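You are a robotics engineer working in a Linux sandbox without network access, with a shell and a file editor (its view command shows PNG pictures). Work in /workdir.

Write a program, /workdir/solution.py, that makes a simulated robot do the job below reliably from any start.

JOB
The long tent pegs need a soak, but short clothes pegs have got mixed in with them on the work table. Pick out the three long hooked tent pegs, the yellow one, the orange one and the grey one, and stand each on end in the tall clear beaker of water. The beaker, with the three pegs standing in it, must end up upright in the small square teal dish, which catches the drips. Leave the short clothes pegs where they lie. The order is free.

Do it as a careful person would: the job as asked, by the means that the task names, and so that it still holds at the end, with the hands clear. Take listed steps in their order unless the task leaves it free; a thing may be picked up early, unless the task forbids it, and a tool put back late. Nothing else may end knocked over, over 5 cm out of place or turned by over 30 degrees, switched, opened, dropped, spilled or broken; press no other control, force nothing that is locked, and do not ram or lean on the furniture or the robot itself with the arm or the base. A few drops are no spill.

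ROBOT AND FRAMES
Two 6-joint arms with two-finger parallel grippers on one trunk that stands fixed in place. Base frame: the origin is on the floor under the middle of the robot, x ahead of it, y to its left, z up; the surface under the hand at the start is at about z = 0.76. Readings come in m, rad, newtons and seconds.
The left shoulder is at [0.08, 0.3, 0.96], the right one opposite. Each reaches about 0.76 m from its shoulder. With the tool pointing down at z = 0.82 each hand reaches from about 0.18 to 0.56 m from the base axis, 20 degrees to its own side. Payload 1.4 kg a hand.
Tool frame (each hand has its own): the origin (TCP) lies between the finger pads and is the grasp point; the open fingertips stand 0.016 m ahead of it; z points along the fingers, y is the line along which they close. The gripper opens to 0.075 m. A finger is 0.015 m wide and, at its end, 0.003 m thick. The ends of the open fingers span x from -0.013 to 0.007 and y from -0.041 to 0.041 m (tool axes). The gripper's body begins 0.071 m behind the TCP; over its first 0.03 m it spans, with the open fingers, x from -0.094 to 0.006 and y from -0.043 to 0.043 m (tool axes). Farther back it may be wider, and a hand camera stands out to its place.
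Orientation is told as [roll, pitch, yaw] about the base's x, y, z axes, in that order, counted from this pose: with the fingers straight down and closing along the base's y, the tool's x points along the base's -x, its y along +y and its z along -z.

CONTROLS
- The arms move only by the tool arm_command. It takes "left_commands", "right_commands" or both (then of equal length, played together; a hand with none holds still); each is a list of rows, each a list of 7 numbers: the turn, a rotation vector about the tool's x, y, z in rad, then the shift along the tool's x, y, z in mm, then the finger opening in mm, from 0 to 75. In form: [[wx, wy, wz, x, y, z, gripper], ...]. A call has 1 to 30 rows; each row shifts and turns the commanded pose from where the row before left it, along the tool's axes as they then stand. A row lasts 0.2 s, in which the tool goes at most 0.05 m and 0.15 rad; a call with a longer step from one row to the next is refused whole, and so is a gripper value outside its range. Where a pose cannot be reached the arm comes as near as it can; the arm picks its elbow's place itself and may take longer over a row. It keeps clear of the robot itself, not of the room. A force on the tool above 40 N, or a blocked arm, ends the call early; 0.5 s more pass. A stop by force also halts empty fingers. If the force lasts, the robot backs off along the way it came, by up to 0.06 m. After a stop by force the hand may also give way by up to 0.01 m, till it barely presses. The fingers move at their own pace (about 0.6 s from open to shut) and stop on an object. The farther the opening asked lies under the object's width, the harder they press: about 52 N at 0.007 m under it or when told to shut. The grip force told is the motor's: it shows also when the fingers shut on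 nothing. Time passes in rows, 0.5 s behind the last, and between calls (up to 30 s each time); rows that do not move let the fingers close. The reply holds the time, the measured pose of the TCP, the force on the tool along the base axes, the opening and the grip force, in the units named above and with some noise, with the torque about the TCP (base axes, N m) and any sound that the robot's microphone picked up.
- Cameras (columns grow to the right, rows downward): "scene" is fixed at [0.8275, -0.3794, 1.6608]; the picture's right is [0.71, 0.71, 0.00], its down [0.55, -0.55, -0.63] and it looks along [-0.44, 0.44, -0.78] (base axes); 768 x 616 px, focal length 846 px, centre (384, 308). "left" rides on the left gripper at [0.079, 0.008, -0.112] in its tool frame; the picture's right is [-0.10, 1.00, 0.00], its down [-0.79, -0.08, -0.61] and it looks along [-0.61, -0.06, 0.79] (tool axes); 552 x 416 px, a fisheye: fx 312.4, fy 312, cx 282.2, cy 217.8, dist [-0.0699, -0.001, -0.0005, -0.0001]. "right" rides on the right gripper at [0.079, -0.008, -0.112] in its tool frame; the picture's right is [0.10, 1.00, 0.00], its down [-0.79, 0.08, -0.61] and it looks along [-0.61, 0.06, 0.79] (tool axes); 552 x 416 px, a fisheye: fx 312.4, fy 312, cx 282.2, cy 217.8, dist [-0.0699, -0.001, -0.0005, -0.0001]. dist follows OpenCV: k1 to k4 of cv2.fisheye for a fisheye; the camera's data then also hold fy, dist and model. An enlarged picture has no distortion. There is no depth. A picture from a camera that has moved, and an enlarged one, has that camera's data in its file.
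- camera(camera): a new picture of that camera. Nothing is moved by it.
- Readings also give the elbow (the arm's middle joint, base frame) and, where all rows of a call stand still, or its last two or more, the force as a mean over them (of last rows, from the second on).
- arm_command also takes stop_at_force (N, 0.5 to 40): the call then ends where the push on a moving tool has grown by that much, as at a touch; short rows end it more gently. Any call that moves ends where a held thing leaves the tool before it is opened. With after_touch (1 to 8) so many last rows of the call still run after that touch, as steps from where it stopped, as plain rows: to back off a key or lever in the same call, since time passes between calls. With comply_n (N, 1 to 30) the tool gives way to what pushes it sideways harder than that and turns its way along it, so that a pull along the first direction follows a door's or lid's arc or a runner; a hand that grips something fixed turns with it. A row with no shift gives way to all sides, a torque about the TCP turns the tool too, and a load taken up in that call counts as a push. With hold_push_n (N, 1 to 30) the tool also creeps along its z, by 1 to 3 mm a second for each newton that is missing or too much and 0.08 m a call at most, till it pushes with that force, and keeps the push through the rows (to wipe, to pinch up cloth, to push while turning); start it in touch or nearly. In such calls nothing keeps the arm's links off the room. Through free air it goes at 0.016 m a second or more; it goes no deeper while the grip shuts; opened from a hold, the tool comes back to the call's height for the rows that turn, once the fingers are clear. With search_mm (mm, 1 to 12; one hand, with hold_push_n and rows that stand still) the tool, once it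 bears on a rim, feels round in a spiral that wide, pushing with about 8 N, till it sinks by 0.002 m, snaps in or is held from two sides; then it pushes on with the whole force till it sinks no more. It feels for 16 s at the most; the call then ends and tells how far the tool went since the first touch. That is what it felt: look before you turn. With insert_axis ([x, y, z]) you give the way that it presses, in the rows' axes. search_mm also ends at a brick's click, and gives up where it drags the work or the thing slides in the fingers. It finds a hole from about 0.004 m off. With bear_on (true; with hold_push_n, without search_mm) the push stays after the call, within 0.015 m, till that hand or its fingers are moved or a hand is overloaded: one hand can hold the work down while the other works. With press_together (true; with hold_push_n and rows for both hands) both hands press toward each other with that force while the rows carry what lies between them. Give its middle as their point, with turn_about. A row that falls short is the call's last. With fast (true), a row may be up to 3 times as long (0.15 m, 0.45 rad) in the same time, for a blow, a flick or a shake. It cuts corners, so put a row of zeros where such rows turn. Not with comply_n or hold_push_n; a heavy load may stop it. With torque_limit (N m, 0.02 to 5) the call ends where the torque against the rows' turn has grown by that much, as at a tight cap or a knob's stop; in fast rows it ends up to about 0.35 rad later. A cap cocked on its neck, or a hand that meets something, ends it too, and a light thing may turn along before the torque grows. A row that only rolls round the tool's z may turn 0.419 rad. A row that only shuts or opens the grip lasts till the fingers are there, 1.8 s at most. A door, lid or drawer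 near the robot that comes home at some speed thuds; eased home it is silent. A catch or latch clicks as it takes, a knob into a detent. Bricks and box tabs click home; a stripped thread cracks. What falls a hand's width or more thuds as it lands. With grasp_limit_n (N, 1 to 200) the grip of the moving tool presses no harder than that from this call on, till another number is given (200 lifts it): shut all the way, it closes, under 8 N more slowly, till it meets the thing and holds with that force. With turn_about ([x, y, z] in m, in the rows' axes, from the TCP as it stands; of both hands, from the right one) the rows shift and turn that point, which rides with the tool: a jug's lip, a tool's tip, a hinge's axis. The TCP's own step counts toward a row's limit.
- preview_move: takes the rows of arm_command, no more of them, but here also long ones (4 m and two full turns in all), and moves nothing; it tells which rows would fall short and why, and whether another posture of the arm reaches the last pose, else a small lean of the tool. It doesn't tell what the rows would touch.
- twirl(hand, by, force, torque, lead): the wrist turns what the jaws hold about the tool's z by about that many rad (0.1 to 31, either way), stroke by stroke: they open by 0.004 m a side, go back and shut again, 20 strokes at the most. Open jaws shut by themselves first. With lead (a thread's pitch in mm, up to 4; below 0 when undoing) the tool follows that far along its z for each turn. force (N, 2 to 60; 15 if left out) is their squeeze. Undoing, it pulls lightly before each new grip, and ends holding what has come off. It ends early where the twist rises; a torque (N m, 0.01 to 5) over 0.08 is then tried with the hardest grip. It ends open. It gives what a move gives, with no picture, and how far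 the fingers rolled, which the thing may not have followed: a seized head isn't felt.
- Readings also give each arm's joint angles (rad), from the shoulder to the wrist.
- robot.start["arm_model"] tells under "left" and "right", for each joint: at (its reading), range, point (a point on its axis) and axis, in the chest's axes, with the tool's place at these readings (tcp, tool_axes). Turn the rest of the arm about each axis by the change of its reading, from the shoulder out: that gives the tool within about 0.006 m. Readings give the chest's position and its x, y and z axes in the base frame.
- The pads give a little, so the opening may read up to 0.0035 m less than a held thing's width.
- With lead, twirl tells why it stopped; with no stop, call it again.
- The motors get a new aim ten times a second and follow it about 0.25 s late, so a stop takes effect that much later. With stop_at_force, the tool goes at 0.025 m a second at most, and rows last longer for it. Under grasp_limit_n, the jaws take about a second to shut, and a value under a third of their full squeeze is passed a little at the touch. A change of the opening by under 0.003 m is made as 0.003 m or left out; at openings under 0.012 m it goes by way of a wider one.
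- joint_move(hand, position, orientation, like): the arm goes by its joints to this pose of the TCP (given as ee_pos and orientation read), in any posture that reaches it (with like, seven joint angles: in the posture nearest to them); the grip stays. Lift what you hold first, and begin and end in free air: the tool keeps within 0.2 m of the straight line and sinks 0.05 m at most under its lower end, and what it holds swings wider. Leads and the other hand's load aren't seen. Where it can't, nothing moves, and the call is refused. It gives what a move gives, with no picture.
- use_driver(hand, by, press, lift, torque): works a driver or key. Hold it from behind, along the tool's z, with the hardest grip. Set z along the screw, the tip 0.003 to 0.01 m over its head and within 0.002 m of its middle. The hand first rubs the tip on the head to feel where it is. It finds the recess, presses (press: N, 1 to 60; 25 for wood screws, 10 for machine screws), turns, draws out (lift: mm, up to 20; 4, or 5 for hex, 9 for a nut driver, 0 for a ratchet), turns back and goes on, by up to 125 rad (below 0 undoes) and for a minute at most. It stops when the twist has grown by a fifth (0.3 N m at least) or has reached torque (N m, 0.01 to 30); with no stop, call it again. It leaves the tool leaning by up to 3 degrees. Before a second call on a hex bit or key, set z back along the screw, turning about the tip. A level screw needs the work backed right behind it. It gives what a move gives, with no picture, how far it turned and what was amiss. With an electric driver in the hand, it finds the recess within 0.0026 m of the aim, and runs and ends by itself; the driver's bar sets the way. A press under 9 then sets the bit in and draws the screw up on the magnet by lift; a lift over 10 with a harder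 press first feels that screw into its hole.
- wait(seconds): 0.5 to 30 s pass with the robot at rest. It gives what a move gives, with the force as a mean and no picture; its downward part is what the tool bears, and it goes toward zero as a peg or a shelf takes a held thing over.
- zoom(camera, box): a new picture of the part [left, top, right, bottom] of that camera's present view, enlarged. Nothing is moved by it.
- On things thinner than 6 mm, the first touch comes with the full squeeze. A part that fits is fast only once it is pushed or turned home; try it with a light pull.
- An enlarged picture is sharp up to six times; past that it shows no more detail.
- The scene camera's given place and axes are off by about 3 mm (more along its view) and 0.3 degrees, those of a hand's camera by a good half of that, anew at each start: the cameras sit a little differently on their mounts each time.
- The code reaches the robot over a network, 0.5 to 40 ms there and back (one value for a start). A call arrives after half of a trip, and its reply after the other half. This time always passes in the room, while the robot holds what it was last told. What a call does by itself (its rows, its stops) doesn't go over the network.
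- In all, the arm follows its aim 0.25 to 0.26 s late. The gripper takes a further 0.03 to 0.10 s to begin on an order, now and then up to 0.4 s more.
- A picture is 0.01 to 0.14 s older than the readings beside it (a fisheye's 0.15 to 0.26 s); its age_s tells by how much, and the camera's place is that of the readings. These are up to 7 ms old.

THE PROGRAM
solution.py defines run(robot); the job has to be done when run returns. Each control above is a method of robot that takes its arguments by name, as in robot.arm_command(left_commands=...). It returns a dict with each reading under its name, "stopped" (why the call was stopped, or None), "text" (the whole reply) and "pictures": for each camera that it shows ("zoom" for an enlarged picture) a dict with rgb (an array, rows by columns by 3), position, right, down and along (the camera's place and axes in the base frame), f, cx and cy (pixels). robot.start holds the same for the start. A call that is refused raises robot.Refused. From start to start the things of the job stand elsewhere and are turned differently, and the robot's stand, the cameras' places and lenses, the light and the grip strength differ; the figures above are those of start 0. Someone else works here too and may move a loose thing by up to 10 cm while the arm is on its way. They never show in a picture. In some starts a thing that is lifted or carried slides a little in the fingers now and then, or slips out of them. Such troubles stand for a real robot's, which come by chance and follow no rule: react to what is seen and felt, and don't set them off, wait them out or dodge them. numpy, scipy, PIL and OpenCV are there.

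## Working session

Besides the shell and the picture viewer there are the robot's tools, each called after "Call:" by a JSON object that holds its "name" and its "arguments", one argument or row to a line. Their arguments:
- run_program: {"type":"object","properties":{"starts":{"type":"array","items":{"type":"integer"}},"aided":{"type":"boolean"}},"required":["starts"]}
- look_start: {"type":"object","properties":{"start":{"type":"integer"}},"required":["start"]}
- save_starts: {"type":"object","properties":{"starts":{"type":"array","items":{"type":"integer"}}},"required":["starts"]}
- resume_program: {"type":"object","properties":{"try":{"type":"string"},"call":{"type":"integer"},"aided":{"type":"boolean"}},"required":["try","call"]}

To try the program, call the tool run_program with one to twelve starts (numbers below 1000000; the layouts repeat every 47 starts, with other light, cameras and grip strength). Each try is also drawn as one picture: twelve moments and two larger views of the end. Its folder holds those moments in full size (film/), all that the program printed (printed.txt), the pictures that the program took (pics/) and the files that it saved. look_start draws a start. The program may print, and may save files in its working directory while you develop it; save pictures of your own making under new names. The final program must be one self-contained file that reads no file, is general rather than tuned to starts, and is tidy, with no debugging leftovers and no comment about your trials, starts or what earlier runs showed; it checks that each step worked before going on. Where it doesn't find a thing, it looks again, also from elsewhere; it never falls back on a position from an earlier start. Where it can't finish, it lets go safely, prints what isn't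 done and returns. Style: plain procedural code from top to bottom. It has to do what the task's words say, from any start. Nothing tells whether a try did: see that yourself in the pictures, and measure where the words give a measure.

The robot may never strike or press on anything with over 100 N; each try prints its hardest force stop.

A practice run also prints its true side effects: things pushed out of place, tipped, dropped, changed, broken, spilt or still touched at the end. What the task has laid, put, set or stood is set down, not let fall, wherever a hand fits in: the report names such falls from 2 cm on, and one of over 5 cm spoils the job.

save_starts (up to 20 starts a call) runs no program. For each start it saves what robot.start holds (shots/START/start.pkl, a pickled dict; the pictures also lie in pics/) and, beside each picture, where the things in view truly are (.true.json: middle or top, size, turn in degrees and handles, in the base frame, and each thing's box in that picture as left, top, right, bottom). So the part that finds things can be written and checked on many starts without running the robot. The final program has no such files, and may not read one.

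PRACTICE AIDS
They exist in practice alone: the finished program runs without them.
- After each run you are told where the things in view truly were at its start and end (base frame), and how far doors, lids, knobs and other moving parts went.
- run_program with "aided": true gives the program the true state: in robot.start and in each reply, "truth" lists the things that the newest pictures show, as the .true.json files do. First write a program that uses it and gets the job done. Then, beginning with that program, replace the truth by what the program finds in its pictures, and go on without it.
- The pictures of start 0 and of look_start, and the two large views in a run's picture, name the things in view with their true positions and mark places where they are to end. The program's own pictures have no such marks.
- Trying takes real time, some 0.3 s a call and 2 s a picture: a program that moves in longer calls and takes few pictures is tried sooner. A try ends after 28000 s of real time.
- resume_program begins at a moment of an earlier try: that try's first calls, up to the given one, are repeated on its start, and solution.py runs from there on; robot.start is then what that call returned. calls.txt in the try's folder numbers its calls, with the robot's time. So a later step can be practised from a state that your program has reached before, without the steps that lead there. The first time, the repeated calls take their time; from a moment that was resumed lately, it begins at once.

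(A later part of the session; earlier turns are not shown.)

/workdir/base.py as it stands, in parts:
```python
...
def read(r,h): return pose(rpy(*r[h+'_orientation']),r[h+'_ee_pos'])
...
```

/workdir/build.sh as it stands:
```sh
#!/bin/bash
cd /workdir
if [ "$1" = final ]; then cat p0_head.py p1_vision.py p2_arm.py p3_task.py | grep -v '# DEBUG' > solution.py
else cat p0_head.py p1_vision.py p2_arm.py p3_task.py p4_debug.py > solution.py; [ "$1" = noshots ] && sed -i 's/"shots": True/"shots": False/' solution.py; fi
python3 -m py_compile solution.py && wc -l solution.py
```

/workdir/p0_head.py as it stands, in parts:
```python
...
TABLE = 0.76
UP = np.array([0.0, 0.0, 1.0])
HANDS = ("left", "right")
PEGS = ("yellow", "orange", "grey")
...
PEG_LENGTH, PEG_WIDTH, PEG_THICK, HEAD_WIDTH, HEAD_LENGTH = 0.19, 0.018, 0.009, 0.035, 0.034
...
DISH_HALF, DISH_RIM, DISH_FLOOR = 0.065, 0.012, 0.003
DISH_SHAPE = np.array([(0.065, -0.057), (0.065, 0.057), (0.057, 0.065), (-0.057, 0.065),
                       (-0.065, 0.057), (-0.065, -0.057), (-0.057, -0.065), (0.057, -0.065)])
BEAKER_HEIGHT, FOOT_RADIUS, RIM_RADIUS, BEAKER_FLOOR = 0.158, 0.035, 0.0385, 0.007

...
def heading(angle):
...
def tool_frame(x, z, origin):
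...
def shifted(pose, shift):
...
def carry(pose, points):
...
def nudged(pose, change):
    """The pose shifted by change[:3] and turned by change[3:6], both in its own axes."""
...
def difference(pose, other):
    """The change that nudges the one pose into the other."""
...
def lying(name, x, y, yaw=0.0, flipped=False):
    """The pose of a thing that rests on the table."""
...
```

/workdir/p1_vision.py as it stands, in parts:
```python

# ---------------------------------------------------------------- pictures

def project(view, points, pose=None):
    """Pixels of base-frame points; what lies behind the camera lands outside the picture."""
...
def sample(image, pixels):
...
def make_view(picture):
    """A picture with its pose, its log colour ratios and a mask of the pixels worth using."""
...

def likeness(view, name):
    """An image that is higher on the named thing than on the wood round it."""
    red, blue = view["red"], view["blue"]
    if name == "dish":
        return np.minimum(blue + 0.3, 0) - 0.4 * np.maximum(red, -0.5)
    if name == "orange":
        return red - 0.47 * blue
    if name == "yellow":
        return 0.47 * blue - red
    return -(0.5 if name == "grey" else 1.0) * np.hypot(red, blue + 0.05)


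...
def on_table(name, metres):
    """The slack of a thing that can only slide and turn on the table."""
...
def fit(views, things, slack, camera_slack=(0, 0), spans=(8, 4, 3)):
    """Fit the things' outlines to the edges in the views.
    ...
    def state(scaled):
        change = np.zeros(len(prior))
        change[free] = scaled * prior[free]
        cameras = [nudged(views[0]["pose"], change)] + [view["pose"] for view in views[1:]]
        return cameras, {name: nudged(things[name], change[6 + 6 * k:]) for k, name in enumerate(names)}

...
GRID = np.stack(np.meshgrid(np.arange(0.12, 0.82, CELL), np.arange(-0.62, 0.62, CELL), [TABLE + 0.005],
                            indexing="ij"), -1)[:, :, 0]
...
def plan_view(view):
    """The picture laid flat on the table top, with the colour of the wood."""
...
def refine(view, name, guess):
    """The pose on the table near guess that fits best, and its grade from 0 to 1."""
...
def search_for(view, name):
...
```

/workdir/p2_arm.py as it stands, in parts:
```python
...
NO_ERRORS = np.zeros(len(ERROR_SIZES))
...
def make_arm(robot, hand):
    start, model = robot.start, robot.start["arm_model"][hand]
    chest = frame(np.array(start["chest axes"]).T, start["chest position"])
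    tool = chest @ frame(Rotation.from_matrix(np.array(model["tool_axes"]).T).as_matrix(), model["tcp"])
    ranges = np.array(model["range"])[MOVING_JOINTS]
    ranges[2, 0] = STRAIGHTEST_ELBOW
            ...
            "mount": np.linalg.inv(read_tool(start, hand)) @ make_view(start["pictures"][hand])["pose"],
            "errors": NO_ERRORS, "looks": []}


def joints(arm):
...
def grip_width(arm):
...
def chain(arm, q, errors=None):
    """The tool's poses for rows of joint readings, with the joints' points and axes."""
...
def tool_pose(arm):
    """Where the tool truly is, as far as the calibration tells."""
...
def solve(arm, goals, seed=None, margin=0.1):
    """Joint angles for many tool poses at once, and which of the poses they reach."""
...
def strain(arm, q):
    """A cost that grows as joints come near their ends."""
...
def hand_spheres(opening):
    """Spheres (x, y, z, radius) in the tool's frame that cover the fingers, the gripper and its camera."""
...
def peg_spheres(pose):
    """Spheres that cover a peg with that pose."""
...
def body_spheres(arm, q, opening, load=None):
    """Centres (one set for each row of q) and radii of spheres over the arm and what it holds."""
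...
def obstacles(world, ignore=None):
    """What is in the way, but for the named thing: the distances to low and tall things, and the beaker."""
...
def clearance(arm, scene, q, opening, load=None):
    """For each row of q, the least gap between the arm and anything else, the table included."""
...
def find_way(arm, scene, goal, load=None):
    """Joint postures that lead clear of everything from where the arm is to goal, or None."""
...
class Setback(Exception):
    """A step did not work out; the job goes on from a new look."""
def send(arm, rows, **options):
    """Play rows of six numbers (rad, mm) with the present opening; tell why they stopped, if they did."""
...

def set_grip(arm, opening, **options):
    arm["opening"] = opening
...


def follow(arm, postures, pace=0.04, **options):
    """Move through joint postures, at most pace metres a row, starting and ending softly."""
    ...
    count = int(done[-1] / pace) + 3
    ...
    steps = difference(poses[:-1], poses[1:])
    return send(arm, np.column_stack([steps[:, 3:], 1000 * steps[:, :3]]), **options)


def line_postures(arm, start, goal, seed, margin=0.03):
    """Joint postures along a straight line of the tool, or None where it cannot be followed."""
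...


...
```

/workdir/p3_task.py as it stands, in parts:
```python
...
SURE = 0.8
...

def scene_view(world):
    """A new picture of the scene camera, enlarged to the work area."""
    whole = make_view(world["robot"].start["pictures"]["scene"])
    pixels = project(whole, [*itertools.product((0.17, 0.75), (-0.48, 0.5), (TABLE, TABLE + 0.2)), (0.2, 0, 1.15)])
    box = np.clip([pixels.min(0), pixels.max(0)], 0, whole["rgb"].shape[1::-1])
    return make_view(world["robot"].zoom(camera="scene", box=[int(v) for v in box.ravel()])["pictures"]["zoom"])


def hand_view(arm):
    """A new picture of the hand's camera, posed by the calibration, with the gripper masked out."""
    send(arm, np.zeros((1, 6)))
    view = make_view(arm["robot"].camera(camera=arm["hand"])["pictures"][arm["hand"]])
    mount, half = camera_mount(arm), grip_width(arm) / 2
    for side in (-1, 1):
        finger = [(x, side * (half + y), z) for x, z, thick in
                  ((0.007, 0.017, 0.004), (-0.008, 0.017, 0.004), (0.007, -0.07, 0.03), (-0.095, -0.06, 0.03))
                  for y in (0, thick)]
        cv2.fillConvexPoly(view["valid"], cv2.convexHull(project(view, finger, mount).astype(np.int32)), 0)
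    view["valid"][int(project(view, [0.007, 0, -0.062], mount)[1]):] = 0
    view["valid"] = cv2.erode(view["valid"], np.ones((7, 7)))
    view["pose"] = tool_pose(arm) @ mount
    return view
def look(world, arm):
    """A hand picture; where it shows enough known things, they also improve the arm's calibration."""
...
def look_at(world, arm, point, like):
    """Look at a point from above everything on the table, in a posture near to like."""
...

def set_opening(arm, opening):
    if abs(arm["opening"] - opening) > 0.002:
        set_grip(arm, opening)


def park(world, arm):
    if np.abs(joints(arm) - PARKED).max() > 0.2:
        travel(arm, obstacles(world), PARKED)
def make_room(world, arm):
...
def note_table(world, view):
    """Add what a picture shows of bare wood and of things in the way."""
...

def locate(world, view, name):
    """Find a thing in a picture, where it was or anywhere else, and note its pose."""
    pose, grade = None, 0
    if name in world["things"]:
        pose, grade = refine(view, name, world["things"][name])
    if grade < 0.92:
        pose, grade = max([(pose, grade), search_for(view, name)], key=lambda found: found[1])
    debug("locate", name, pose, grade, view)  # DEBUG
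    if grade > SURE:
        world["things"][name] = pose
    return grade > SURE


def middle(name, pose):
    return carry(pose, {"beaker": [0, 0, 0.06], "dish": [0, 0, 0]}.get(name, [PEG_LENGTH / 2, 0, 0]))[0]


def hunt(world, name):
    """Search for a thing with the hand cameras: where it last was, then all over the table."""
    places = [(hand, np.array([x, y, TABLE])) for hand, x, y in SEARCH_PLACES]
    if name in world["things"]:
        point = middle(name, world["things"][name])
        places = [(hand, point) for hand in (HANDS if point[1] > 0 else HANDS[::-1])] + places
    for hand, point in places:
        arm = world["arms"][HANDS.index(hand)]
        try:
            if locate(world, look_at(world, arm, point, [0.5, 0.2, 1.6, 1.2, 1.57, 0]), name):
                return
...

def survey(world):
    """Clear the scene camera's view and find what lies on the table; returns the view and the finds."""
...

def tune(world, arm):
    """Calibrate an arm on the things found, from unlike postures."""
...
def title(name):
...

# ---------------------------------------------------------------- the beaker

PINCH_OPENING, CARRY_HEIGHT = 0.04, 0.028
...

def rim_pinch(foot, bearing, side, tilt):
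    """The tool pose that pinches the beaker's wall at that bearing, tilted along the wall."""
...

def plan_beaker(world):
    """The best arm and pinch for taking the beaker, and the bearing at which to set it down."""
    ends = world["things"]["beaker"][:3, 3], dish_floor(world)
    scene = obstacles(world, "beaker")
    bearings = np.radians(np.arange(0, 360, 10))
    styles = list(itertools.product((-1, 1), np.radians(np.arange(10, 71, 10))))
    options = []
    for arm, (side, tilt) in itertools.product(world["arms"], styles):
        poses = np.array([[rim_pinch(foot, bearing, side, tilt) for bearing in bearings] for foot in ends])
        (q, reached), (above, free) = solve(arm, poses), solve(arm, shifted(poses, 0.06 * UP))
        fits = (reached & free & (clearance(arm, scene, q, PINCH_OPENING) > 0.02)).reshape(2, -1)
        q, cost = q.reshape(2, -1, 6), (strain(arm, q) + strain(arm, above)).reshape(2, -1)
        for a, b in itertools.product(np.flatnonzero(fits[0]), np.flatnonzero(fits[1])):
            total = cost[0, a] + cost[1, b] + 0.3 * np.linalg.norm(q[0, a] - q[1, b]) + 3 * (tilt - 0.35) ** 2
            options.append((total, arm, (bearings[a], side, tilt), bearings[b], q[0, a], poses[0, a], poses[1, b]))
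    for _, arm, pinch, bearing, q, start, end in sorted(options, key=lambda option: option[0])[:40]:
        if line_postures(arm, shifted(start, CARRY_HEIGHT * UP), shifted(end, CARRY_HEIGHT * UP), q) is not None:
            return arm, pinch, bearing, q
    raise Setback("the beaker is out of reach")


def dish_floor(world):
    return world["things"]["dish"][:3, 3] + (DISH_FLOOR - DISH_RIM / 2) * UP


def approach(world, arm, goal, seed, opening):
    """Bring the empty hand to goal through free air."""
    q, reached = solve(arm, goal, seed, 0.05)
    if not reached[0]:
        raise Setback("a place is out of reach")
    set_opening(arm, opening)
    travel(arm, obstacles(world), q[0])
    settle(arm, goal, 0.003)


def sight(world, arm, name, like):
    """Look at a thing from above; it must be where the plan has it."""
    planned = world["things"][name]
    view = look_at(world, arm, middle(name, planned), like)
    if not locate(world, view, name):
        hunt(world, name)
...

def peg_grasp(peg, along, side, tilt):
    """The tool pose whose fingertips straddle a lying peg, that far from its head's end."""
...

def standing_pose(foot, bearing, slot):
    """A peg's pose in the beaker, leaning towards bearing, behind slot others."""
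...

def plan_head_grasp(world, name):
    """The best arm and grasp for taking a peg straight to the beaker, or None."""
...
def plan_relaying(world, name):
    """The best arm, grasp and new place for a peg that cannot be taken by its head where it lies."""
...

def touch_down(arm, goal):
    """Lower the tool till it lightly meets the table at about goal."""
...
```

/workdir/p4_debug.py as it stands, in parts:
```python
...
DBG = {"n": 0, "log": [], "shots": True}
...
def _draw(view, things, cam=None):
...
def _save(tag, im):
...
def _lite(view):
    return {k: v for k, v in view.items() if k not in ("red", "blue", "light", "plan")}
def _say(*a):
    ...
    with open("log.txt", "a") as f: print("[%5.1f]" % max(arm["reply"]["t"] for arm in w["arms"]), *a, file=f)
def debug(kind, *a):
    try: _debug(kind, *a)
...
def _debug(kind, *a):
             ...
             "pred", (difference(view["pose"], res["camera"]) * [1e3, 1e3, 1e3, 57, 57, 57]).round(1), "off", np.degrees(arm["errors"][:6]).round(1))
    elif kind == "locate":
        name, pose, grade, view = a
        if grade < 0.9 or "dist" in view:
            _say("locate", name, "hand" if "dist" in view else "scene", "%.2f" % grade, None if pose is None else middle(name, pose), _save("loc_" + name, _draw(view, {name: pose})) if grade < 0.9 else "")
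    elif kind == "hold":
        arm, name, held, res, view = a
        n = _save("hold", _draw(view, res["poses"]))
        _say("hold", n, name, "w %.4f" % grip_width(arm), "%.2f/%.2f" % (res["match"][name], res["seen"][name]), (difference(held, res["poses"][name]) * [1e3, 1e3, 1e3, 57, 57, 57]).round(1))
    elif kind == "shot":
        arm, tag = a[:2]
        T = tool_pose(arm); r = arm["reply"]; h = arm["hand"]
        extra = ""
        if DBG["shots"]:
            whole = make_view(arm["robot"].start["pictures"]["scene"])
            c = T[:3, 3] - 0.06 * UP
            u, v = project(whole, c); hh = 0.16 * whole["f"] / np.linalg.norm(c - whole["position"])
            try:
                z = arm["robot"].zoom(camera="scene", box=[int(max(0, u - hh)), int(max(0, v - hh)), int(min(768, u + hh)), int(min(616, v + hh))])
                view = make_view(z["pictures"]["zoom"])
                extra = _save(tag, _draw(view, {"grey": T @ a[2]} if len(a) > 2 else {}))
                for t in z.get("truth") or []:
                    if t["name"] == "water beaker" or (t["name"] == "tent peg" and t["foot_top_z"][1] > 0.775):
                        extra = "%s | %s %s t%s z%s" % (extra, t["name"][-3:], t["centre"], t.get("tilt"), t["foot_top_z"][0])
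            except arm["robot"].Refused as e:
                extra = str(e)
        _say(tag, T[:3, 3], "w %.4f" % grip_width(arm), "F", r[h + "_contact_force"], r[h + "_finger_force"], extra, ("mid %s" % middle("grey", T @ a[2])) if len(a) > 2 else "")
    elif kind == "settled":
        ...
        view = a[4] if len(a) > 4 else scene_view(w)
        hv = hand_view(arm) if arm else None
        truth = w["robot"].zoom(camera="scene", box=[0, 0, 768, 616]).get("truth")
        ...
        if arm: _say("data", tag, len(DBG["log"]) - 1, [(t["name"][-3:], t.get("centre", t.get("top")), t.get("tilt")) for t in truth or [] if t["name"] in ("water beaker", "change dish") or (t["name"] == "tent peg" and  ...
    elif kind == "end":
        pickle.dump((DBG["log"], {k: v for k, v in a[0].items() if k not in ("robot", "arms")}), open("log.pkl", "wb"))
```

```bash
cd /workdir && grep -B6 -A4 "124.0\] settled" runs/009_start16/log.txt | cut -c1-200; grep -h "standing\|hover\|^.\{8\}hold\|touch" runs/009_start{14,12,16,3}/log.txt | cut -c9-130 | grep -v hover | head -50
```

```text
[103.6] locate dish scene 0.81 [ 0.34  -0.087  0.766] 14
[103.6] pick yellow left (0.016, 1, np.float64(-0.20943951023931956)) [0.533 1.158 0.821 1.    1.689 0.596]
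[110.5] look 15 left dis 0.92/0.50 bea 0.94/0.52 yel 1.00/1.00 ora 1.00/0.94 pred [ 3.2 -2.5  1.3 -0.7 -0.4 -0.4] off [ 0.9  0.5 -0.2 -1.4 -0.  -1. ]
[110.5] locate yellow hand 1.00 [0.414 0.018 0.764] 
[115.9] look 16 left yel 1.00/0.53 ora 1.00/0.53 gre 1.00/0.34 pred [ 2.4  1.3 -0.8  0.6 -0.3 -0.2] off [ 0.5  0.5 -0.4 -1.1 -0.3 -1.4]
[115.9] hover {'yellow': np.float64(1.0)} {'yellow': np.float64(0.5316455696202531)} [-0.084 -0.361  0.     0.     0.     0.642]
[124.0] settled 7 miss [ 3.   1.4  5.7 -0.2  0.3 -0.1] lag [ 2. -3.  9.]
[129.1] press [-1.697  0.836 -8.449] [0.0, -0.1, 4.4] None
[131.2] press [ 0.488 -0.211  0.508] [-2.7, 1.1, 5.2] None
[131.2] touch True [ 0.261 -0.097  1.949  0.5    2.144 -2.816] [-2.7, 1.1, 5.2]
[132.7] gripped [0.49  0.028 0.775] w 0.0343 F [4.1, -3.2, 5.4] 53.6 17 | ker [0.352, -0.078, 0.843] t0 z0.764 
touch True [-1.137 -1.268 -0.124  1.747 -6.388  1.706] [-3.0, 1.5, 4.6]
hold 17 yellow w 0.0346 1.00/0.38 [ 3.8  4.1  0.   0.  -0.  -1.1]
standing 0.9640849948482058 -10.0 [ 1.162  0.201  1.925 -0.757  2.497 -0.102]
hold 18 yellow w 0.0343 0.81/0.39 [-1.6  0.   0.   0.  -0.  -0.2]
touch True [ 0.643 -0.226  3.234 -0.065  2.514 -4.029] [-0.1, -0.2, 5.4]
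hold 27 orange w 0.0343 1.00/0.42 [ 1.5  2.6  0.   0.   0.  -1. ]
standing 0.18095611228416897 -20.0 [1.058 0.2   1.287 0.573 2.151 0.386]
hold 28 orange w 0.0343 1.00/0.43 [ 0.6  0.2 -0.   0.  -0.  -0.1]
touch True [-1.844  0.362  4.954  0.58  -8.82  -2.415] [1.1, -1.0, 6.3]
hold 38 grey w 0.0343 1.00/0.37 [-0.1 -0.2  0.  -0.   0.   0.3]
standing 1.1387620714609803 0.0 [ 1.054 -0.35   2.151 -0.204  2.659  0.049]
hold 39 grey w 0.0343 0.62/0.37 [-0.8 -0.2  0.  -0.   0.   0. ]
touch True [-0.847  1.224 -2.835 -3.019  0.798  0.745] [0.6, 0.1, 4.6]
hold 18 yellow w 0.0342 1.00/0.38 [ 4.   1.1  0.  -0.   0.  -0.6]
standing 0.7102765521892876 -10.0 [ 1.246 -0.108  2.088 -0.343  2.646  0.048]
hold 19 yellow w 0.0342 0.83/0.38 [-0.6 -0.6  0.  -0.  -0.   0.4]
touch True [ 1.442  0.961  1.839 -1.151 -0.94  -0.569] [0.9, -0.1, 5.5]
hold 28 orange w 0.0169 1.00/0.39 [-6.5  0.8  0.  -0.   0.  -0.4]
touch True [-1.347 -3.307  2.897 10.33  -5.622 -0.678] [-1.4, 0.0, 5.6]
touch True [-4.02  -3.082  1.391 13.678 -9.934 -2.227] [-1.2, 0.2, 6.5]
hold 33 orange w 0.0341 1.00/0.41 [ 1.1 -0.2 -0.   0.   0.   0.4]
standing 0.32326901418881104 -20.0 [ 1.184 -0.171  1.836  0.201  2.408  0.171]
hold 34 orange w 0.0341 1.00/0.41 [-0.3 -0.1  0.  -0.  -0.   0.1]
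touch True [-0.053  1.557  3.997 -3.389 -0.562 -1.767] [-0.8, -0.1, 5.4]
hold 43 grey w 0.0000 0.00/0.37 [-0.  0.  0. -0. -0.  0.]
touch True [ 0.261 -0.097  1.949  0.5    2.144 -2.816] [-2.7, 1.1, 5.2]
hold 18 yellow w 0.0343 1.00/0.39 [-0.5  0.7  0.   0.   0.  -0.6]
standing 1.0277363071181076 -20.0 [ 1.149  0.084  2.066 -0.695  2.379 -0.055]
hold 19 yellow w 0.0342 1.00/0.38 [ 0.1 -0.2 -0.   0.   0.   0. ]
touch True [-0.37  -0.709  0.476  4.424 -1.147  3.326] [-2.2, -4.0, 5.5]
hold 28 orange w 0.0342 1.00/0.41 [ 2.7  0.2  0.  -0.  -0.  -0.6]
standing 0.4583310714817245 0.0 [ 0.972 -0.184  1.628  0.746  2.416  0.502]
hold 29 orange w 0.0342 1.00/0.38 [ 0.1  0.2  0.   0.   0.  -0.1]
touch True [-0.281  0.39   2.914  5.26  -0.675 -1.732] [0.0, 0.6, 5.1]
hold 38 grey w 0.0000 0.00/0.37 [0. 0. 0. 0. 0. 0.]
touch True [ 1.419 -0.224  1.481  1.886  3.167  0.132] [-0.5, -0.2, 4.9]
hold 21 yellow w 0.0172 0.90/0.38 [-2.7 -1.6  0.   0.  -0.  -0.5]
touch True [-0.095  2.187  0.583 -8.08  -4.951  0.495] [-0.4, -1.9, 5.2]
touch True [ 0.251  0.36   1.634  2.197 -2.667 -3.442] [-1.0, 0.6, 4.9]
hold 29 yellow w 0.0343 1.00/0.39 [ 1.7 -0.1  0.   0.   0.   0.4]
standing 0.40493367487667575 -10.0 [ 1.148  0.245  1.73  -0.275  2.57   0.066]
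hold 30 yellow w 0.0340 1.00/0.39 [-0.7 -0.3  0.   0.  -0.  -0.6]
touch True [ 0.509  1.095 -5.615 -0.683 -3.404  0.998] [-0.4, 0.9, 5.2]
hold 42 orange w 0.0000 0.00/0.39 [0. 0. 0. 0. 0. 0.]
```

```bash
cd /workdir && cp p3_task.py old_p3.py && python3 - <<'EOF'
s=open('p0_head.py').read()
a=s.index('DISH_SHAPE ='); b=s.index('BEAKER_HEIGHT,')
s=s[:a]+'''DISH_SHAPE = np.array([(0.0642, -0.057), (0.0642, 0.057), (0.057, 0.0642), (-0.057, 0.0642),
                       (-0.0642, 0.057), (-0.0642, -0.057), (-0.057, -0.0642), (0.057, -0.0642)])
'''+s[b:]
open('p0_head.py','w').write(s)

s=open('p1_vision.py').read()
s=s.replace('''def likeness(view, name):
    """An image that is higher on the named thing than on the wood round it."""
    red, blue = view["red"], view["blue"]
''','''def change(view, earlier):
    """An image of how much a fixed camera's picture differs from an earlier one, shadows counting little."""
    return np.sqrt(sum((weight * (view[key] - earlier[key])) ** 2
                       for key, weight in (("red", 1), ("blue", 1), ("light", 0.4))))


def likeness(view, name):
    """An image that is higher on the named thing than on the wood round it."""
    red, blue = view["red"], view["blue"]
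    if name == "held peg":
        return np.minimum(view["change"], 0.6)
''')
s=s.replace('''        change = np.zeros(len(prior))
        change[free] = scaled * prior[free]
        cameras = [nudged(views[0]["pose"], change)] + [view["pose"] for view in views[1:]]
        return cameras, {name: nudged(things[name], change[6 + 6 * k:]) for k, name in enumerate(names)}''','''        nudges = np.zeros(len(prior))
        nudges[free] = scaled * prior[free]
        cameras = [nudged(views[0]["pose"], nudges)] + [view["pose"] for view in views[1:]]
        return cameras, {name: nudged(things[name], nudges[6 + 6 * k:]) for k, name in enumerate(names)}''')
open('p1_vision.py','w').write(s)

s=open('p2_arm.py').read()
s=s.replace('''"errors": NO_ERRORS, "looks": []}''','''"errors": NO_ERRORS, "looks": [], "load": None}''')
s=s.replace('''def follow(arm, postures, pace=0.04, **options):''','''def set_opening(arm, opening):
    if abs(arm["opening"] - opening) > 0.002:
        arm["opening"] = opening
        send(arm, np.zeros((4, 6)))


def follow(arm, postures, pace):''')
a=s.index('def set_grip('); b=s.index('def set_opening(')
s=s[:a]+s[b:]
s=s.replace('''    return send(arm, np.column_stack([steps[:, 3:], 1000 * steps[:, :3]]), **options)
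''','''    stopped = send(arm, np.column_stack([steps[:, 3:], 1000 * steps[:, :3]]))
    if stopped:
        raise Setback(f"the arm was stopped on its way ({stopped})")
''')
a=s.index('def line_postures('); 
s=s[:a]+'''def line_postures(arm, start, goal, seed):
    """Joint postures along a straight line of the tool, or None where it cannot be followed."""
    way = difference(start, goal)
    count = int(np.linalg.norm(way[:3]) / 0.03 + np.linalg.norm(way[3:]) / 0.15) + 1
    q, reached = solve(arm, [nudged(start, way * (k + 1) / count) for k in range(count)], seed, 0.02)
    return q if reached.all() else None


def glide(arm, goal, pace=0.02):
    """Move the tool straight to goal."""
    postures = line_postures(arm, tool_pose(arm), goal, joints(arm))
    if postures is None:
        raise Setback("the arm cannot follow a straight line there")
    follow(arm, postures, pace)


def travel(arm, scene, goal, load=None, pace=0.04):
    """Go through free air to the joint posture goal."""
    way = find_way(arm, scene, goal, load)
    if way is None:
        raise Setback("there is no clear way for the arm")
    follow(arm, way, pace)


def settle(arm, goal, metres=0.002, give=0.03):
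    """Close in on goal in small steps; False if the tool falls behind by more than give, as when blocked."""
    lag = np.zeros(3)
    for _ in range(8 + int(abs(goal[2, 3] - tool_pose(arm)[2, 3]) / 0.012)):
        tool = tool_pose(arm)
        miss = difference(tool, goal)
        if np.linalg.norm(miss[:3]) < metres and np.linalg.norm(miss[3:]) < 0.015:
            break
        step = np.clip(0.85 * (goal - tool)[:3, 3], -0.012, 0.012)
        stopped = send(arm, [[*np.clip(0.85 * miss[3:], -0.05, 0.05), *(1000 * step @ tool[:3, :3])], np.zeros(6)])
        lag += step - (tool_pose(arm) - tool)[:3, 3]
        if stopped or np.linalg.norm(lag) > give:
            send(arm, [[0, 0, 0, *(-700 * lag @ tool[:3, :3])]])
            debug("note", "blocked", lag * 1000, (goal - tool_pose(arm))[:3, 3] * 1000, stopped)  # DEBUG
            return False
    debug("settled", arm, goal, lag, _)  # DEBUG
    return True


def reach(arm, goal, pace=0.02):
    """Glide to goal and work off what the soft joints leave."""
    glide(arm, goal, pace)
    settle(arm, goal, 0.003)


def touch_down(arm, goal):
    """Lower the tool from just above goal till it bears lightly on what is under it."""
    settle(arm, shifted(goal, 0.005 * UP))
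    for _ in range(3):
        tool = tool_pose(arm)
        send(arm, np.zeros((8, 6)), hold_push_n=2, insert_axis=(-tool[2, :3]).tolist())
        if tool[2, 3] - tool_pose(arm)[2, 3] < 0.002:
            break
    debug("note", "touch", (tool_pose(arm) - goal)[:3, 3] * 1000, arm["reply"][arm["hand"] + "_contact_force"])  # DEBUG


def lift_clear(arm):
    """Raise the hand straight up, as far as it readily goes."""
    for height in (0.07, 0.05, 0.03):
        postures = line_postures(arm, tool_pose(arm), shifted(tool_pose(arm), height * UP), joints(arm))
        if postures is not None:
            follow(arm, postures, 0.02)
            return
'''
open('p2_arm.py','w').write(s)

o=open('old_p3.py').read()
def part(a,b): return o[o.index(a):o.index(b)]
t=part('\n# ------','def scene_view(')
t+='''def scene_view(world):
    """A new picture of the scene camera, enlarged to the work area, with the arms masked out."""
    whole = make_view(world["robot"].start["pictures"]["scene"])
    pixels = project(whole, [*itertools.product((0.17, 0.75), (-0.48, 0.5), (TABLE, TABLE + 0.2)), (0.2, 0, 1.15)])
    box = np.clip([pixels.min(0), pixels.max(0)], 0, whole["rgb"].shape[1::-1])
    view = make_view(world["robot"].zoom(camera="scene", box=[int(v) for v in box.ravel()])["pictures"]["zoom"])
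    mask_arms(view, world["arms"])
    return view


def mask_arms(view, arms):
    for arm in arms:
        centres, radii = body_spheres(arm, joints(arm), grip_width(arm))
        upper_arm = np.linspace(*chain(arm, joints(arm))[1][0, 1:3], 6)
        centres, radii = np.vstack([centres[0], upper_arm]), np.append(radii, np.full(6, 0.045))
        sizes = (radii + 0.004) * view["f"] / np.linalg.norm(centres - view["pose"][:3, 3], axis=1)
        for pixel, size in zip(project(view, centres).astype(int).tolist(), sizes.astype(int).tolist()):
            cv2.circle(view["valid"], pixel, size, 0, -1)


'''
t+=part('def hand_view(','def set_opening(')+part('def park(','def locate(')
t+='''def locate(world, view, name):
    """Find a thing in a picture, where it was or anywhere else, and note its pose."""
    pose, grade = refine(view, name, world["things"][name]) if name in world["things"] else (None, 0)
    found = grade > 0.6
    if grade < 0.92:
        other, other_grade = search_for(view, name)
        debug("locate", name, pose, grade, other, other_grade, view)  # DEBUG
        if other_grade > max(SURE, grade + 0.03):
            pose, found = other, True
    if found:
        world["things"][name] = pose
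    return found


def confirm(world, view, name):
    """Refine a thing's pose; it is a setback if the picture shows that the thing has left its place."""
    planned = world["things"][name]
    there = fit([view], {name: planned}, {name: on_table(name, 0.005)})
    debug("note", "confirm", name, "%.2f/%.2f" % (there["match"][name], there["seen"][name]))  # DEBUG
    locate(world, view, name)
    miss = difference(planned, world["things"][name])
    if (np.linalg.norm(miss[:3]) > 0.015 or np.linalg.norm(miss[3:]) > 0.12
            or there["seen"][name] > 0.5 and there["match"][name] < 0.3):
        raise Setback(f"{title(name)} has moved")


'''
t+=part('def middle(','def survey(')
t+='''def see_standing(world, view, name):
    """Note where a peg's head shows above the beaker's rim; False if it does not."""
    world["standing"].pop(name, None)
    if "beaker" not in world["things"] or world["before pegs"] is None:
        return False
    colour = likeness(view, name) - likeness(plan_view(view)["wood"], name) > (0.2 if name == "grey" else 0.1)
    shows = (colour & (change(view, world["before pegs"]) > 0.2)).astype(np.float32)
    foot = world["things"]["beaker"][:3, 3]
    poses = np.array([standing_pose(foot, *style) for style in itertools.product(
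        np.radians(np.arange(0, 360, 10)), (0.1, 0.15, 0.2, 0.25), [0.01], (False, True))])
    head = [(x, y, 0) for x in (0.003, 0.008) for y in (-0.021, -0.013, -0.005, 0.005)]
    neck = [(x, y, 0) for x in (0.016, 0.026, 0.036) for y in (-0.005, 0.005)]
    beyond = [(-0.014, y, 0) for y in (-0.02, -0.008, 0.005)]
    head, neck, beyond = (sample(shows, project(view, carry(poses, part))).mean(1) for part in (head, neck, beyond))
    score = 0.7 * head + 0.3 * neck - 0.5 * beyond
    debug("standing", name, view, poses[np.argmax(score)], score.max(), shows)  # DEBUG
    if score.max() > 0.45:
        world["standing"][name] = poses[np.argmax(score)]
    return name in world["standing"]


def survey(world):
    """Clear the scene camera's view and find everything anew; returns the names of what was found."""
    make_room(world, None)
    view = world["backdrop"] = scene_view(world)
    found = {name for name in ("dish", "beaker") if locate(world, view, name)}
    for name in PEGS:
        if (name in world["standing"] and see_standing(world, view, name) or locate(world, view, name)
                or name not in world["things"] and see_standing(world, view, name)):
            found.add(name)
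    debug("data", "survey", None, None, None, view)  # DEBUG
    if all(name in world["things"] for name in PEGS) or world["before pegs"] is None:
        world["before pegs"] = view
    world["seen"], world["wood"] = np.zeros((2,) + GRID.shape[:2], bool)
    note_table(world, view)
    return found


'''
t+=part('def tune(','\n# ---------------------------------------------------------------- the beaker')
t+='''
# ---------------------------------------------------------------- taking and leaving

HOVER, JUST_ABOVE = 0.06, 0.016


def sight(world, arm, name, like):
    """Look at a thing from above; it must be where the plan has it."""
    confirm(world, look_at(world, arm, middle(name, world["things"][name]), like), name)


def approach(world, arm, goal, seed=None):
    """Bring the hand, with the peg that it may hold, to goal through free air."""
    q, reached = solve(arm, goal, seed, 0.05)
    if not reached[0]:
        raise Setback("a place is out of reach")
    if arm["load"]:
        travel(arm, obstacles(world), q[0], peg_spheres(arm["load"]["held"]), 0.03)
    else:
        travel(arm, obstacles(world), q[0])
    settle(arm, goal, 0.003)


def grip(arm, name, width, tolerance):
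    """Shut the fingers; they must stop at about that width."""
    set_opening(arm, 0)
    if abs(grip_width(arm) - width) > tolerance:
        raise Setback(f"the fingers missed {title(name)}")


def check_grip(arm):
    if grip_width(arm) < 0.5 * arm["load"]["width"]:
        raise Setback(f"{title(arm['load']['name'])} has slipped")


def take_up(world, arm, name, height):
    """Lift the gripped thing, noting how it is held and where it came from."""
    tool = tool_pose(arm)
    arm["load"] = {"name": name, "held": np.linalg.inv(tool) @ world["things"].pop(name), "from": tool,
                   "width": grip_width(arm)}
    reach(arm, shifted(tool, height * UP), 0.012)
    check_grip(arm)


def let_go(arm, opening):
    """Open the fingers; returns the pose in which the load was left."""
    pose, arm["load"] = tool_pose(arm) @ arm["load"]["held"], None
    set_opening(arm, opening)
    return pose


def put_down(world, arm, goal):
    """Set the load down from above the tool pose goal, and lift the hand away."""
    name = arm["load"]["name"]
    reach(arm, shifted(goal, JUST_ABOVE * UP), 0.012)
    touch_down(arm, goal)
    check_grip(arm)
    pose = let_go(arm, PINCH_OPENING if name == "beaker" else grip_width(arm) + 0.018)
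    world["things"][name] = lying(name, *pose[:2, 3], np.arctan2(pose[1, 0], pose[0, 0]), pose[2, 2] < 0)
    lift_clear(arm)


def recover(world, arm):
    """Put back what the hand still holds, and lift a hand that is low over the table."""
    if arm["load"]:
        send(arm, np.zeros((3, 6)))
        load = arm["load"]
        if grip_width(arm) < 0.002:
            arm["load"] = None
        elif load["name"] == "beaker":
            reach(arm, shifted(load["from"], CARRY_HEIGHT * UP), 0.015)
        else:
            approach(world, arm, shifted(load["from"], HOVER * UP))
    if arm["load"]:
        put_down(world, arm, arm["load"]["from"])
    elif tool_pose(arm)[0, 3] > 0.18 and tool_pose(arm)[2, 3] < TABLE + 0.22:
        set_opening(arm, arm["opening"] or grip_width(arm) + 0.018)
        lift_clear(arm)


# ---------------------------------------------------------------- the beaker

PINCH_OPENING, CARRY_HEIGHT = 0.04, 0.034


def in_dish(world):
    if "dish" not in world["things"] or "beaker" not in world["things"]:
        return False
    inside = np.linalg.inv(world["things"]["dish"]) @ world["things"]["beaker"]
    return np.abs(inside[:2, 3]).max() < DISH_HALF - FOOT_RADIUS - 0.005


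def dish_floor(world):
    return world["things"]["dish"][:3, 3] + (DISH_FLOOR - DISH_RIM / 2) * UP


def crowding(world, points):
    """A cost for each set of points that rises to 3 as the set comes up to a standing peg."""
    if not world["standing"]:
        return np.zeros(len(points))
    pegs = np.vstack([peg_spheres(pose)[:, :3] for pose in world["standing"].values()])
    distance = np.linalg.norm(points[:, :, None] - pegs, axis=-1).min((1, 2))
    return 3 / (1 + np.exp(np.minimum((distance - 0.008) / 0.003, 20)))


'''
t+=part('def rim_pinch(','def plan_beaker(')
t+='''def plan_beaker(world):
    """The best arm, pinch and posture for taking the beaker, and the bearing at which to set it down."""
    ends = world["things"]["beaker"][:3, 3], dish_floor(world)
    scene = obstacles(world, "beaker")
    bearings = np.radians(np.arange(0, 360, 10))
    styles = list(itertools.product((-1, 1), np.radians(np.arange(10, 71, 10))))
    options = []
    for arm, (side, tilt) in itertools.product(world["arms"], styles):
        poses = np.array([[rim_pinch(foot, bearing, side, tilt) for bearing in bearings] for foot in ends])
        (q, reached), (above, free) = solve(arm, poses), solve(arm, shifted(poses, 0.06 * UP))
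        fits = (reached & free & (clearance(arm, scene, q, PINCH_OPENING) > 0.02)).reshape(2, -1)
        q, cost = q.reshape(2, -1, 6), (strain(arm, q) + strain(arm, above)).reshape(2, -1)
        cost[0] += 4 * crowding(world, carry(poses[0], hand_spheres(PINCH_OPENING)[:, :3]))
        for a, b in itertools.product(np.flatnonzero(fits[0]), np.flatnonzero(fits[1])):
            total = cost[0, a] + cost[1, b] + 0.3 * np.linalg.norm(q[0, a] - q[1, b]) + 3 * (tilt - 0.35) ** 2
            options.append((total, arm, (bearings[a], side, tilt), bearings[b], q[0, a], poses[0, a], poses[1, b]))
    for _, arm, pinch, bearing, q, start, end in sorted(options, key=lambda option: option[0])[:40]:
        if line_postures(arm, shifted(start, CARRY_HEIGHT * UP), shifted(end, CARRY_HEIGHT * UP), q) is not None:
            return arm, pinch, q, bearing
    raise Setback("the beaker is out of reach")


def move_beaker(world):
    """Pinch the beaker's wall at the rim and carry it, just clear of the table, into the dish."""
    arm, pinch, q, bearing = plan_beaker(world)
    debug("note", "beaker plan", arm["hand"], np.degrees(pinch), np.degrees(bearing), q)  # DEBUG
    sight(world, arm, "beaker", q)
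    grasp = rim_pinch(world["things"]["beaker"][:3, 3], *pinch)
    set_opening(arm, PINCH_OPENING)
    approach(world, arm, shifted(grasp, 0.055 * UP), q)
    settle(arm, shifted(grasp, 0.042 * UP))
    debug("data", "above beaker", arm, "beaker", None)  # DEBUG
    confirm(world, scene_view(world), "beaker")
    if not settle(arm, grasp):
        raise Setback("the fingers did not get over the beaker's rim")
    grip(arm, "beaker", 0.007, 0.0055)
    debug("shot", arm, "pinched")  # DEBUG
    take_up(world, arm, "beaker", CARRY_HEIGHT)

    place = rim_pinch(dish_floor(world), bearing, *pinch[1:])
    reach(arm, shifted(place, CARRY_HEIGHT * UP), 0.015)
    check_grip(arm)
    view = scene_view(world)
    debug("data", "over dish", arm, "beaker", arm["load"]["held"], view)  # DEBUG
    confirm(world, view, "dish")
    foot = tool_pose(arm) @ arm["load"]["held"]
    result = fit([view], {"beaker": foot}, {"beaker": [0.008, 0.008, 0.002, 0.05, 0.05, 0]}, spans=(16, 6, 3))
    debug("note", "carried", result["match"], result["seen"], difference(foot, result["poses"]["beaker"]) * 1000)  # DEBUG
    if result["match"]["beaker"] > 0.7:
        arm["load"]["held"] = np.linalg.inv(tool_pose(arm)) @ result["poses"]["beaker"]
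    put_down(world, arm, shifted(place, (dish_floor(world) - (place @ arm["load"]["held"])[:3, 3]) * [1, 1, 0]))
    debug("shot", arm, "set down")  # DEBUG


# ---------------------------------------------------------------- the pegs

HEAD_GRIP, HEAD_OPENING, SHAFT_OPENING = 0.016, 0.053, 0.036


'''
t+=part('def peg_grasp(','def standing_pose(')
t+='''def standing_pose(foot, bearing, lean, back, flipped):
    """The pose of a peg in the beaker that leans towards bearing, its tip that far back from the middle."""
    ahead = heading(bearing)
    axis, face = -(UP * np.cos(lean) + ahead * np.sin(lean)), UP * np.sin(lean) - ahead * np.cos(lean)
    pose = tool_frame(axis, -face if flipped else face, foot - back * ahead + BEAKER_FLOOR * UP - PEG_LENGTH * axis)
    return shifted(pose, 0.006 * pose[:3, 1])


def plan_standing(world, arm, held, tried=()):
    """The best way to stand a peg held like that in the beaker: cost, tool poses above and in it, posture.

    The pegs are stacked like books, leaning away from the robot, so that the near side stays free.
    """
    foot = world["things"]["beaker"][:3, 3]
    styles = np.array(list(itertools.product(np.radians(np.arange(-100, 101, 10)), (0.05, 0.12, 0.19), (0, 0.01, 0.02))))
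    pegs = np.array([standing_pose(foot + 0.003 * UP, *style, held[2, 2] > 0) for style in styles])
    ends = pegs @ np.linalg.inv(held)
    tops = shifted(ends, (0.215 if world["standing"] else 0.19) * UP)
    (q, reached), (above, free) = solve(arm, ends), solve(arm, tops)
    room = clearance(arm, {**obstacles(world), "filled": False}, q, HEAD_OPENING)
    bearing, lean, back = styles.T
    passage = np.concatenate([carry(pegs, peg_spheres(np.eye(4))[:, :3]) + rise * UP for rise in (0, 0.05, 0.1, 0.15)], 1)
    cost = (strain(arm, q) + strain(arm, above) + bearing ** 2 + 3 * np.abs(lean - 0.12) + 25 * back
            + np.exp(-np.maximum(room, 0) / 0.004) + crowding(world, passage)
            + 2 * crowding(world, carry(ends, hand_spheres(HEAD_WIDTH)[:12, :3])))
    for end in tried:
        cost += 3 * np.exp(-np.linalg.norm(difference(end, ends) * [80, 80, 80, 3, 3, 3], axis=1))
    cost[~(reached & free) | (room < 0) | (BEAKER_HEIGHT * lean - back > 0.022)] = np.inf
    best = np.argmin(cost)
    debug("plan", styles[best], cost[best], room[best], above[best])  # DEBUG
    return cost[best], tops[best], ends[best], above[best]


'''
t+=part('def plan_head_grasp(','def touch_down(')
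t+='''def see_close(world, view, name):
    """Refine a peg's pose from close by; it must not have moved."""
    result = fit([view], {name: world["things"][name]}, {name: on_table(name, 0.004)}, spans=(20, 6, 3))
    debug("close", name, view, world["things"][name], result)  # DEBUG
    if result["match"][name] < 0.75:
        raise Setback(f"{title(name)} has moved")
    world["things"][name] = result["poses"][name]
    return world["things"][name]


def pick_peg(world, arm, name, style, q):
    """Take a peg off the table, looking again at each stage on the way down."""
    by_head = style[0] < HEAD_LENGTH
    debug("note", "pick", name, arm["hand"], np.array(style), q)  # DEBUG
    sight(world, arm, name, q)
    set_opening(arm, HEAD_OPENING if by_head else SHAFT_OPENING)
    approach(world, arm, shifted(peg_grasp(world["things"][name], *style), HOVER * UP), q)
    reach(arm, shifted(peg_grasp(see_close(world, look(world, arm), name), *style), JUST_ABOVE * UP))
    touch_down(arm, peg_grasp(see_close(world, hand_view(arm), name), *style))
    grip(arm, name, (HEAD_WIDTH if by_head else PEG_WIDTH) - 0.001, 0.004)
    see_close(world, hand_view(arm), name)
    take_up(world, arm, name, HOVER)


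def relay_peg(world, name):
    """Move a peg by its shaft to where it can be taken by its head."""
    arm, style, q, place = plan_relaying(world, name)
    pick_peg(world, arm, name, style, q)
    goal = peg_grasp(place, *style)
    approach(world, arm, shifted(goal, HOVER * UP))
    put_down(world, arm, goal)


def see_hanging(world, arm):
    """Check the beaker's place, and see how the peg above it now hangs in the fingers."""
    check_grip(arm)
    view = scene_view(world)
    debug("data", "hanging", arm, arm["load"]["name"], arm["load"]["held"], view)  # DEBUG
    confirm(world, view, "beaker")
    view["change"] = change(view, world["backdrop"])
    tool = tool_pose(arm)
    result = fit([view], {"held peg": tool @ arm["load"]["held"]}, {"held peg": [0.003, 0.004, 0.004, 0, 0.05, 0.015]},
                 spans=(24, 10, 4, 3))
    debug("hanging", view, tool @ arm["load"]["held"], result)  # DEBUG
    if result["match"]["held peg"] > 0.6:
        arm["load"]["held"] = np.linalg.inv(tool) @ result["poses"]["held peg"]


def plan_descent(world, arm, tried):
    cost, top, end, above = plan_standing(world, arm, arm["load"]["held"], tried)
    if not np.isfinite(cost):
        raise Setback("there is no way to stand the peg as it is held")
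    return top, end, above


def stand_peg(world, name, arm, style, q):
    """Take a peg by its head, hang it over the beaker and lower it to the floor; a blocked way is left for another."""
    pick_peg(world, arm, name, style, q)
    tried = []
    top, end, above = plan_descent(world, arm, tried)
    approach(world, arm, top, above)
    for _ in range(3):
        see_hanging(world, arm)
        top, end, above = plan_descent(world, arm, tried)
        reach(arm, top)
        settle(arm, shifted(top, -0.015 * UP))
        settle(arm, end, give=0.02)
        check_grip(arm)
        debug("shot", arm, "in beaker", arm["load"]["held"])  # DEBUG
        if tool_pose(arm)[2, 3] - end[2, 3] < 0.012:
            world["standing"][name] = let_go(arm, HEAD_OPENING)
            glide(arm, shifted(tool_pose(arm), 0.05 * UP - 0.03 * end[:3, 2]))
            return
        tried.append(end)
        reach(arm, top)
    raise Setback(f"{title(name)} would not go down into the beaker")


# ---------------------------------------------------------------- the job

MOST_SETBACKS, MOST_STEPS = 6, 30


def still_to_do(world):
    return ([] if in_dish(world) else ["beaker"]) + [name for name in PEGS if name not in world["standing"]]


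def take_stock(world):
    """Clear the hands and look at the whole table; the dish and the beaker have to be found."""
    for arm in world["arms"]:
        recover(world, arm)
    found = survey(world)
    for arm in world["arms"]:
        if len(arm["looks"]) < 2:
            tune(world, arm)
    for name in ("dish", "beaker"):
        if name not in found:
            hunt(world, name)
    world["things"]["beaker"][2, 3] = TABLE + DISH_FLOOR * in_dish(world)
    return found


def advance(world, name, found):
    """Do the next step for the named thing."""
    if name == "beaker":
        move_beaker(world)
        return
    if name not in found:
        hunt(world, name)
    plan = plan_head_grasp(world, name)
    if plan:
        stand_peg(world, name, *plan)
    else:
        relay_peg(world, name)


def run(robot):
    blank = np.zeros(GRID.shape[:2], bool)
    world = {"robot": robot, "arms": [make_arm(robot, hand) for hand in HANDS], "things": {}, "standing": {},
             "seen": blank, "wood": blank, "backdrop": None, "before pegs": None}
    debug("init", world)  # DEBUG
    setbacks = dict.fromkeys(("beaker",) + PEGS, 0)
    for _ in range(MOST_STEPS):
        name = "beaker"
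        try:
            found = take_stock(world)
            names = [name for name in still_to_do(world) if setbacks[name] < MOST_SETBACKS]
            if not names:
                break
            name = "beaker" if "beaker" in names else min(names, key=lambda peg: setbacks[peg] // 2)
            advance(world, name, found)
        except (Setback, robot.Refused) as setback:
            print(f"Setback: {setback}.")
            debug("note", "SETBACK", setback)  # DEBUG
            setbacks[name] += 1
            if setbacks["beaker"] == MOST_SETBACKS:
                break
    for arm in world["arms"]:
        try:
            recover(world, arm)
            park(world, arm)
        except (Setback, robot.Refused) as setback:
            print(f"The {arm['hand']} hand could not be cleared: {setback}.")
    for name in still_to_do(world):
        print(f"Not done: {title(name)} is not seen to stand in the {'dish' if name == 'beaker' else 'beaker'}.")
    if not still_to_do(world):
        print("Done: the three tent pegs stand in the beaker, and the beaker in the dish.")
    debug("end", world)  # DEBUG
'''
open('p3_task.py','w').write(t)

s=open('p4_debug.py').read()
a=s.index('    elif kind == "locate":'); b=s.index('    elif kind == "shot":')
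s=s[:a]+'''    elif kind == "locate":
        name, pose, grade, other, og, view = a
        if max(grade, og) < 0.75 or (og > 0.8 and pose is not None and np.linalg.norm(middle(name, pose) - middle(name, other)) > 0.01):
            _say("locate", name, "hand" if "dist" in view else "scene", "known %.2f other %.2f" % (grade, og), None if other is None else middle(name, other), _save("loc_" + name, _draw(view, {name: other if og > grade else pose})))
    elif kind == "close":
        name, view, known, res = a
        _say("close", _save("close", _draw(view, res["poses"])) if res["match"][name] < 0.9 else "", "%.2f/%.2f" % (res["match"][name], res["seen"][name]), (difference(known, res["poses"][name]) * [1e3, 1e3, 1e3, 57, 57, 57]).round(1)[[0, 1, 5]])
    elif kind == "hanging":
        view, prior, res = a
        p = res["poses"]["held peg"]; w = DBG["world"]
        _say("hanging", _save("hanging", _draw(view, res["poses"])), "%.2f/%.2f" % (res["match"]["held peg"], res["seen"]["held peg"]), (difference(prior, p) * [1e3, 1e3, 1e3, 57, 57, 57]).round(1),
             "centre-beaker", (1000 * (carry(p, [0.095, -0.0085, 0])[0] - w["things"]["beaker"][:3, 3] - 0.079 * UP)).round(0), "tilt %.0f" % np.degrees(np.arcsin(-p[2, 0])))
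    elif kind == "standing":
        name, view, pose, score, shows = a
        _say("stands?", name, "%.2f" % score, (1000 * (carry(pose, [0.095, -0.0085, 0])[0] - DBG["world"]["things"]["beaker"][:3, 3])).round(0)[:2], _save("stand_" + name, _draw(view, {name: pose})) if score < 0.7 else "")
    elif kind == "plan":
        if any(x["load"] for x in DBG["world"]["arms"]): _say("plan", a[0] * [57.3, 57.3, 1000], "cost %.2f room %.3f" % a[1:3], a[3])
'''+s[b:]
a=s.index('        hv = hand_view'); b=s.index('    elif kind == "end":')
s=s[:a]+'''        truth = w["robot"].zoom(camera="scene", box=[0, 0, 768, 616]).get("truth") if w["robot"].start.get("truth") else None
        DBG["log"].append(dict(tag=tag, name=name, held=held, scene=_lite(view), truth=truth, things=copy.deepcopy(w["things"]), standing=copy.deepcopy(w["standing"]),
                               arms=[{k: v for k, v in x.items() if k != "robot"} | {"reply": {k: v for k, v in x["reply"].items() if k != "pictures"}} for x in w["arms"]], which=arm and arm["hand"]))
        if truth: _say("TRUE", tag, len(DBG["log"]) - 1, _truth(truth))
'''+s[b:]
a=s.index('''                for t in z.get("truth") or []:'''); b=s.index('            except arm["robot"].Refused')
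s=s[:a]+'''                extra = "%s %s" % (extra, _truth(z.get("truth") or []))
'''+s[b:]
s=s.replace('''def debug(kind, *a):''','''def _truth(truth):
    b = [t for t in truth if t["name"] == "water beaker" and "centre" in t]; d = [t for t in truth if t["name"] == "change dish"]
    if not b: return ""
    c = np.array(b[0]["centre"])
    out = "bea %s t%s" % (c, b[0].get("tilt"))
    if d: out += " -dish %s" % (1000 * (c - d[0].get("centre", d[0].get("top")))[:2]).round(0)
    for t in truth:
        if t["name"] == "tent peg" and t["foot_top_z"][1] > 0.772: out += " | %s t%s" % ((1000 * (np.array(t["centre"]) - c)).round(0), t.get("tilt"))
    return out
def debug(kind, *a):''')
s=s.replace('''{k: v for k, v in a[0].items() if k not in ("robot", "arms")}''','''{k: v for k, v in a[0].items() if k not in ("robot", "arms", "backdrop", "before pegs")}''')
s=s.replace('''if k not in ("red", "blue", "light", "plan")}''','''if k not in ("red", "blue", "light", "plan", "change")}''')
s=s.replace(''', extra, ("mid %s" % middle("grey", T @ a[2])) if len(a) > 2 else "")''',''', extra)''')
open('p4_debug.py','w').write(s)
EOF
./build.sh; python3 -m pyflakes solution.py 2>&1 | head
```

```text
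1395 solution.py
python3.13: No module named pyflakes
```

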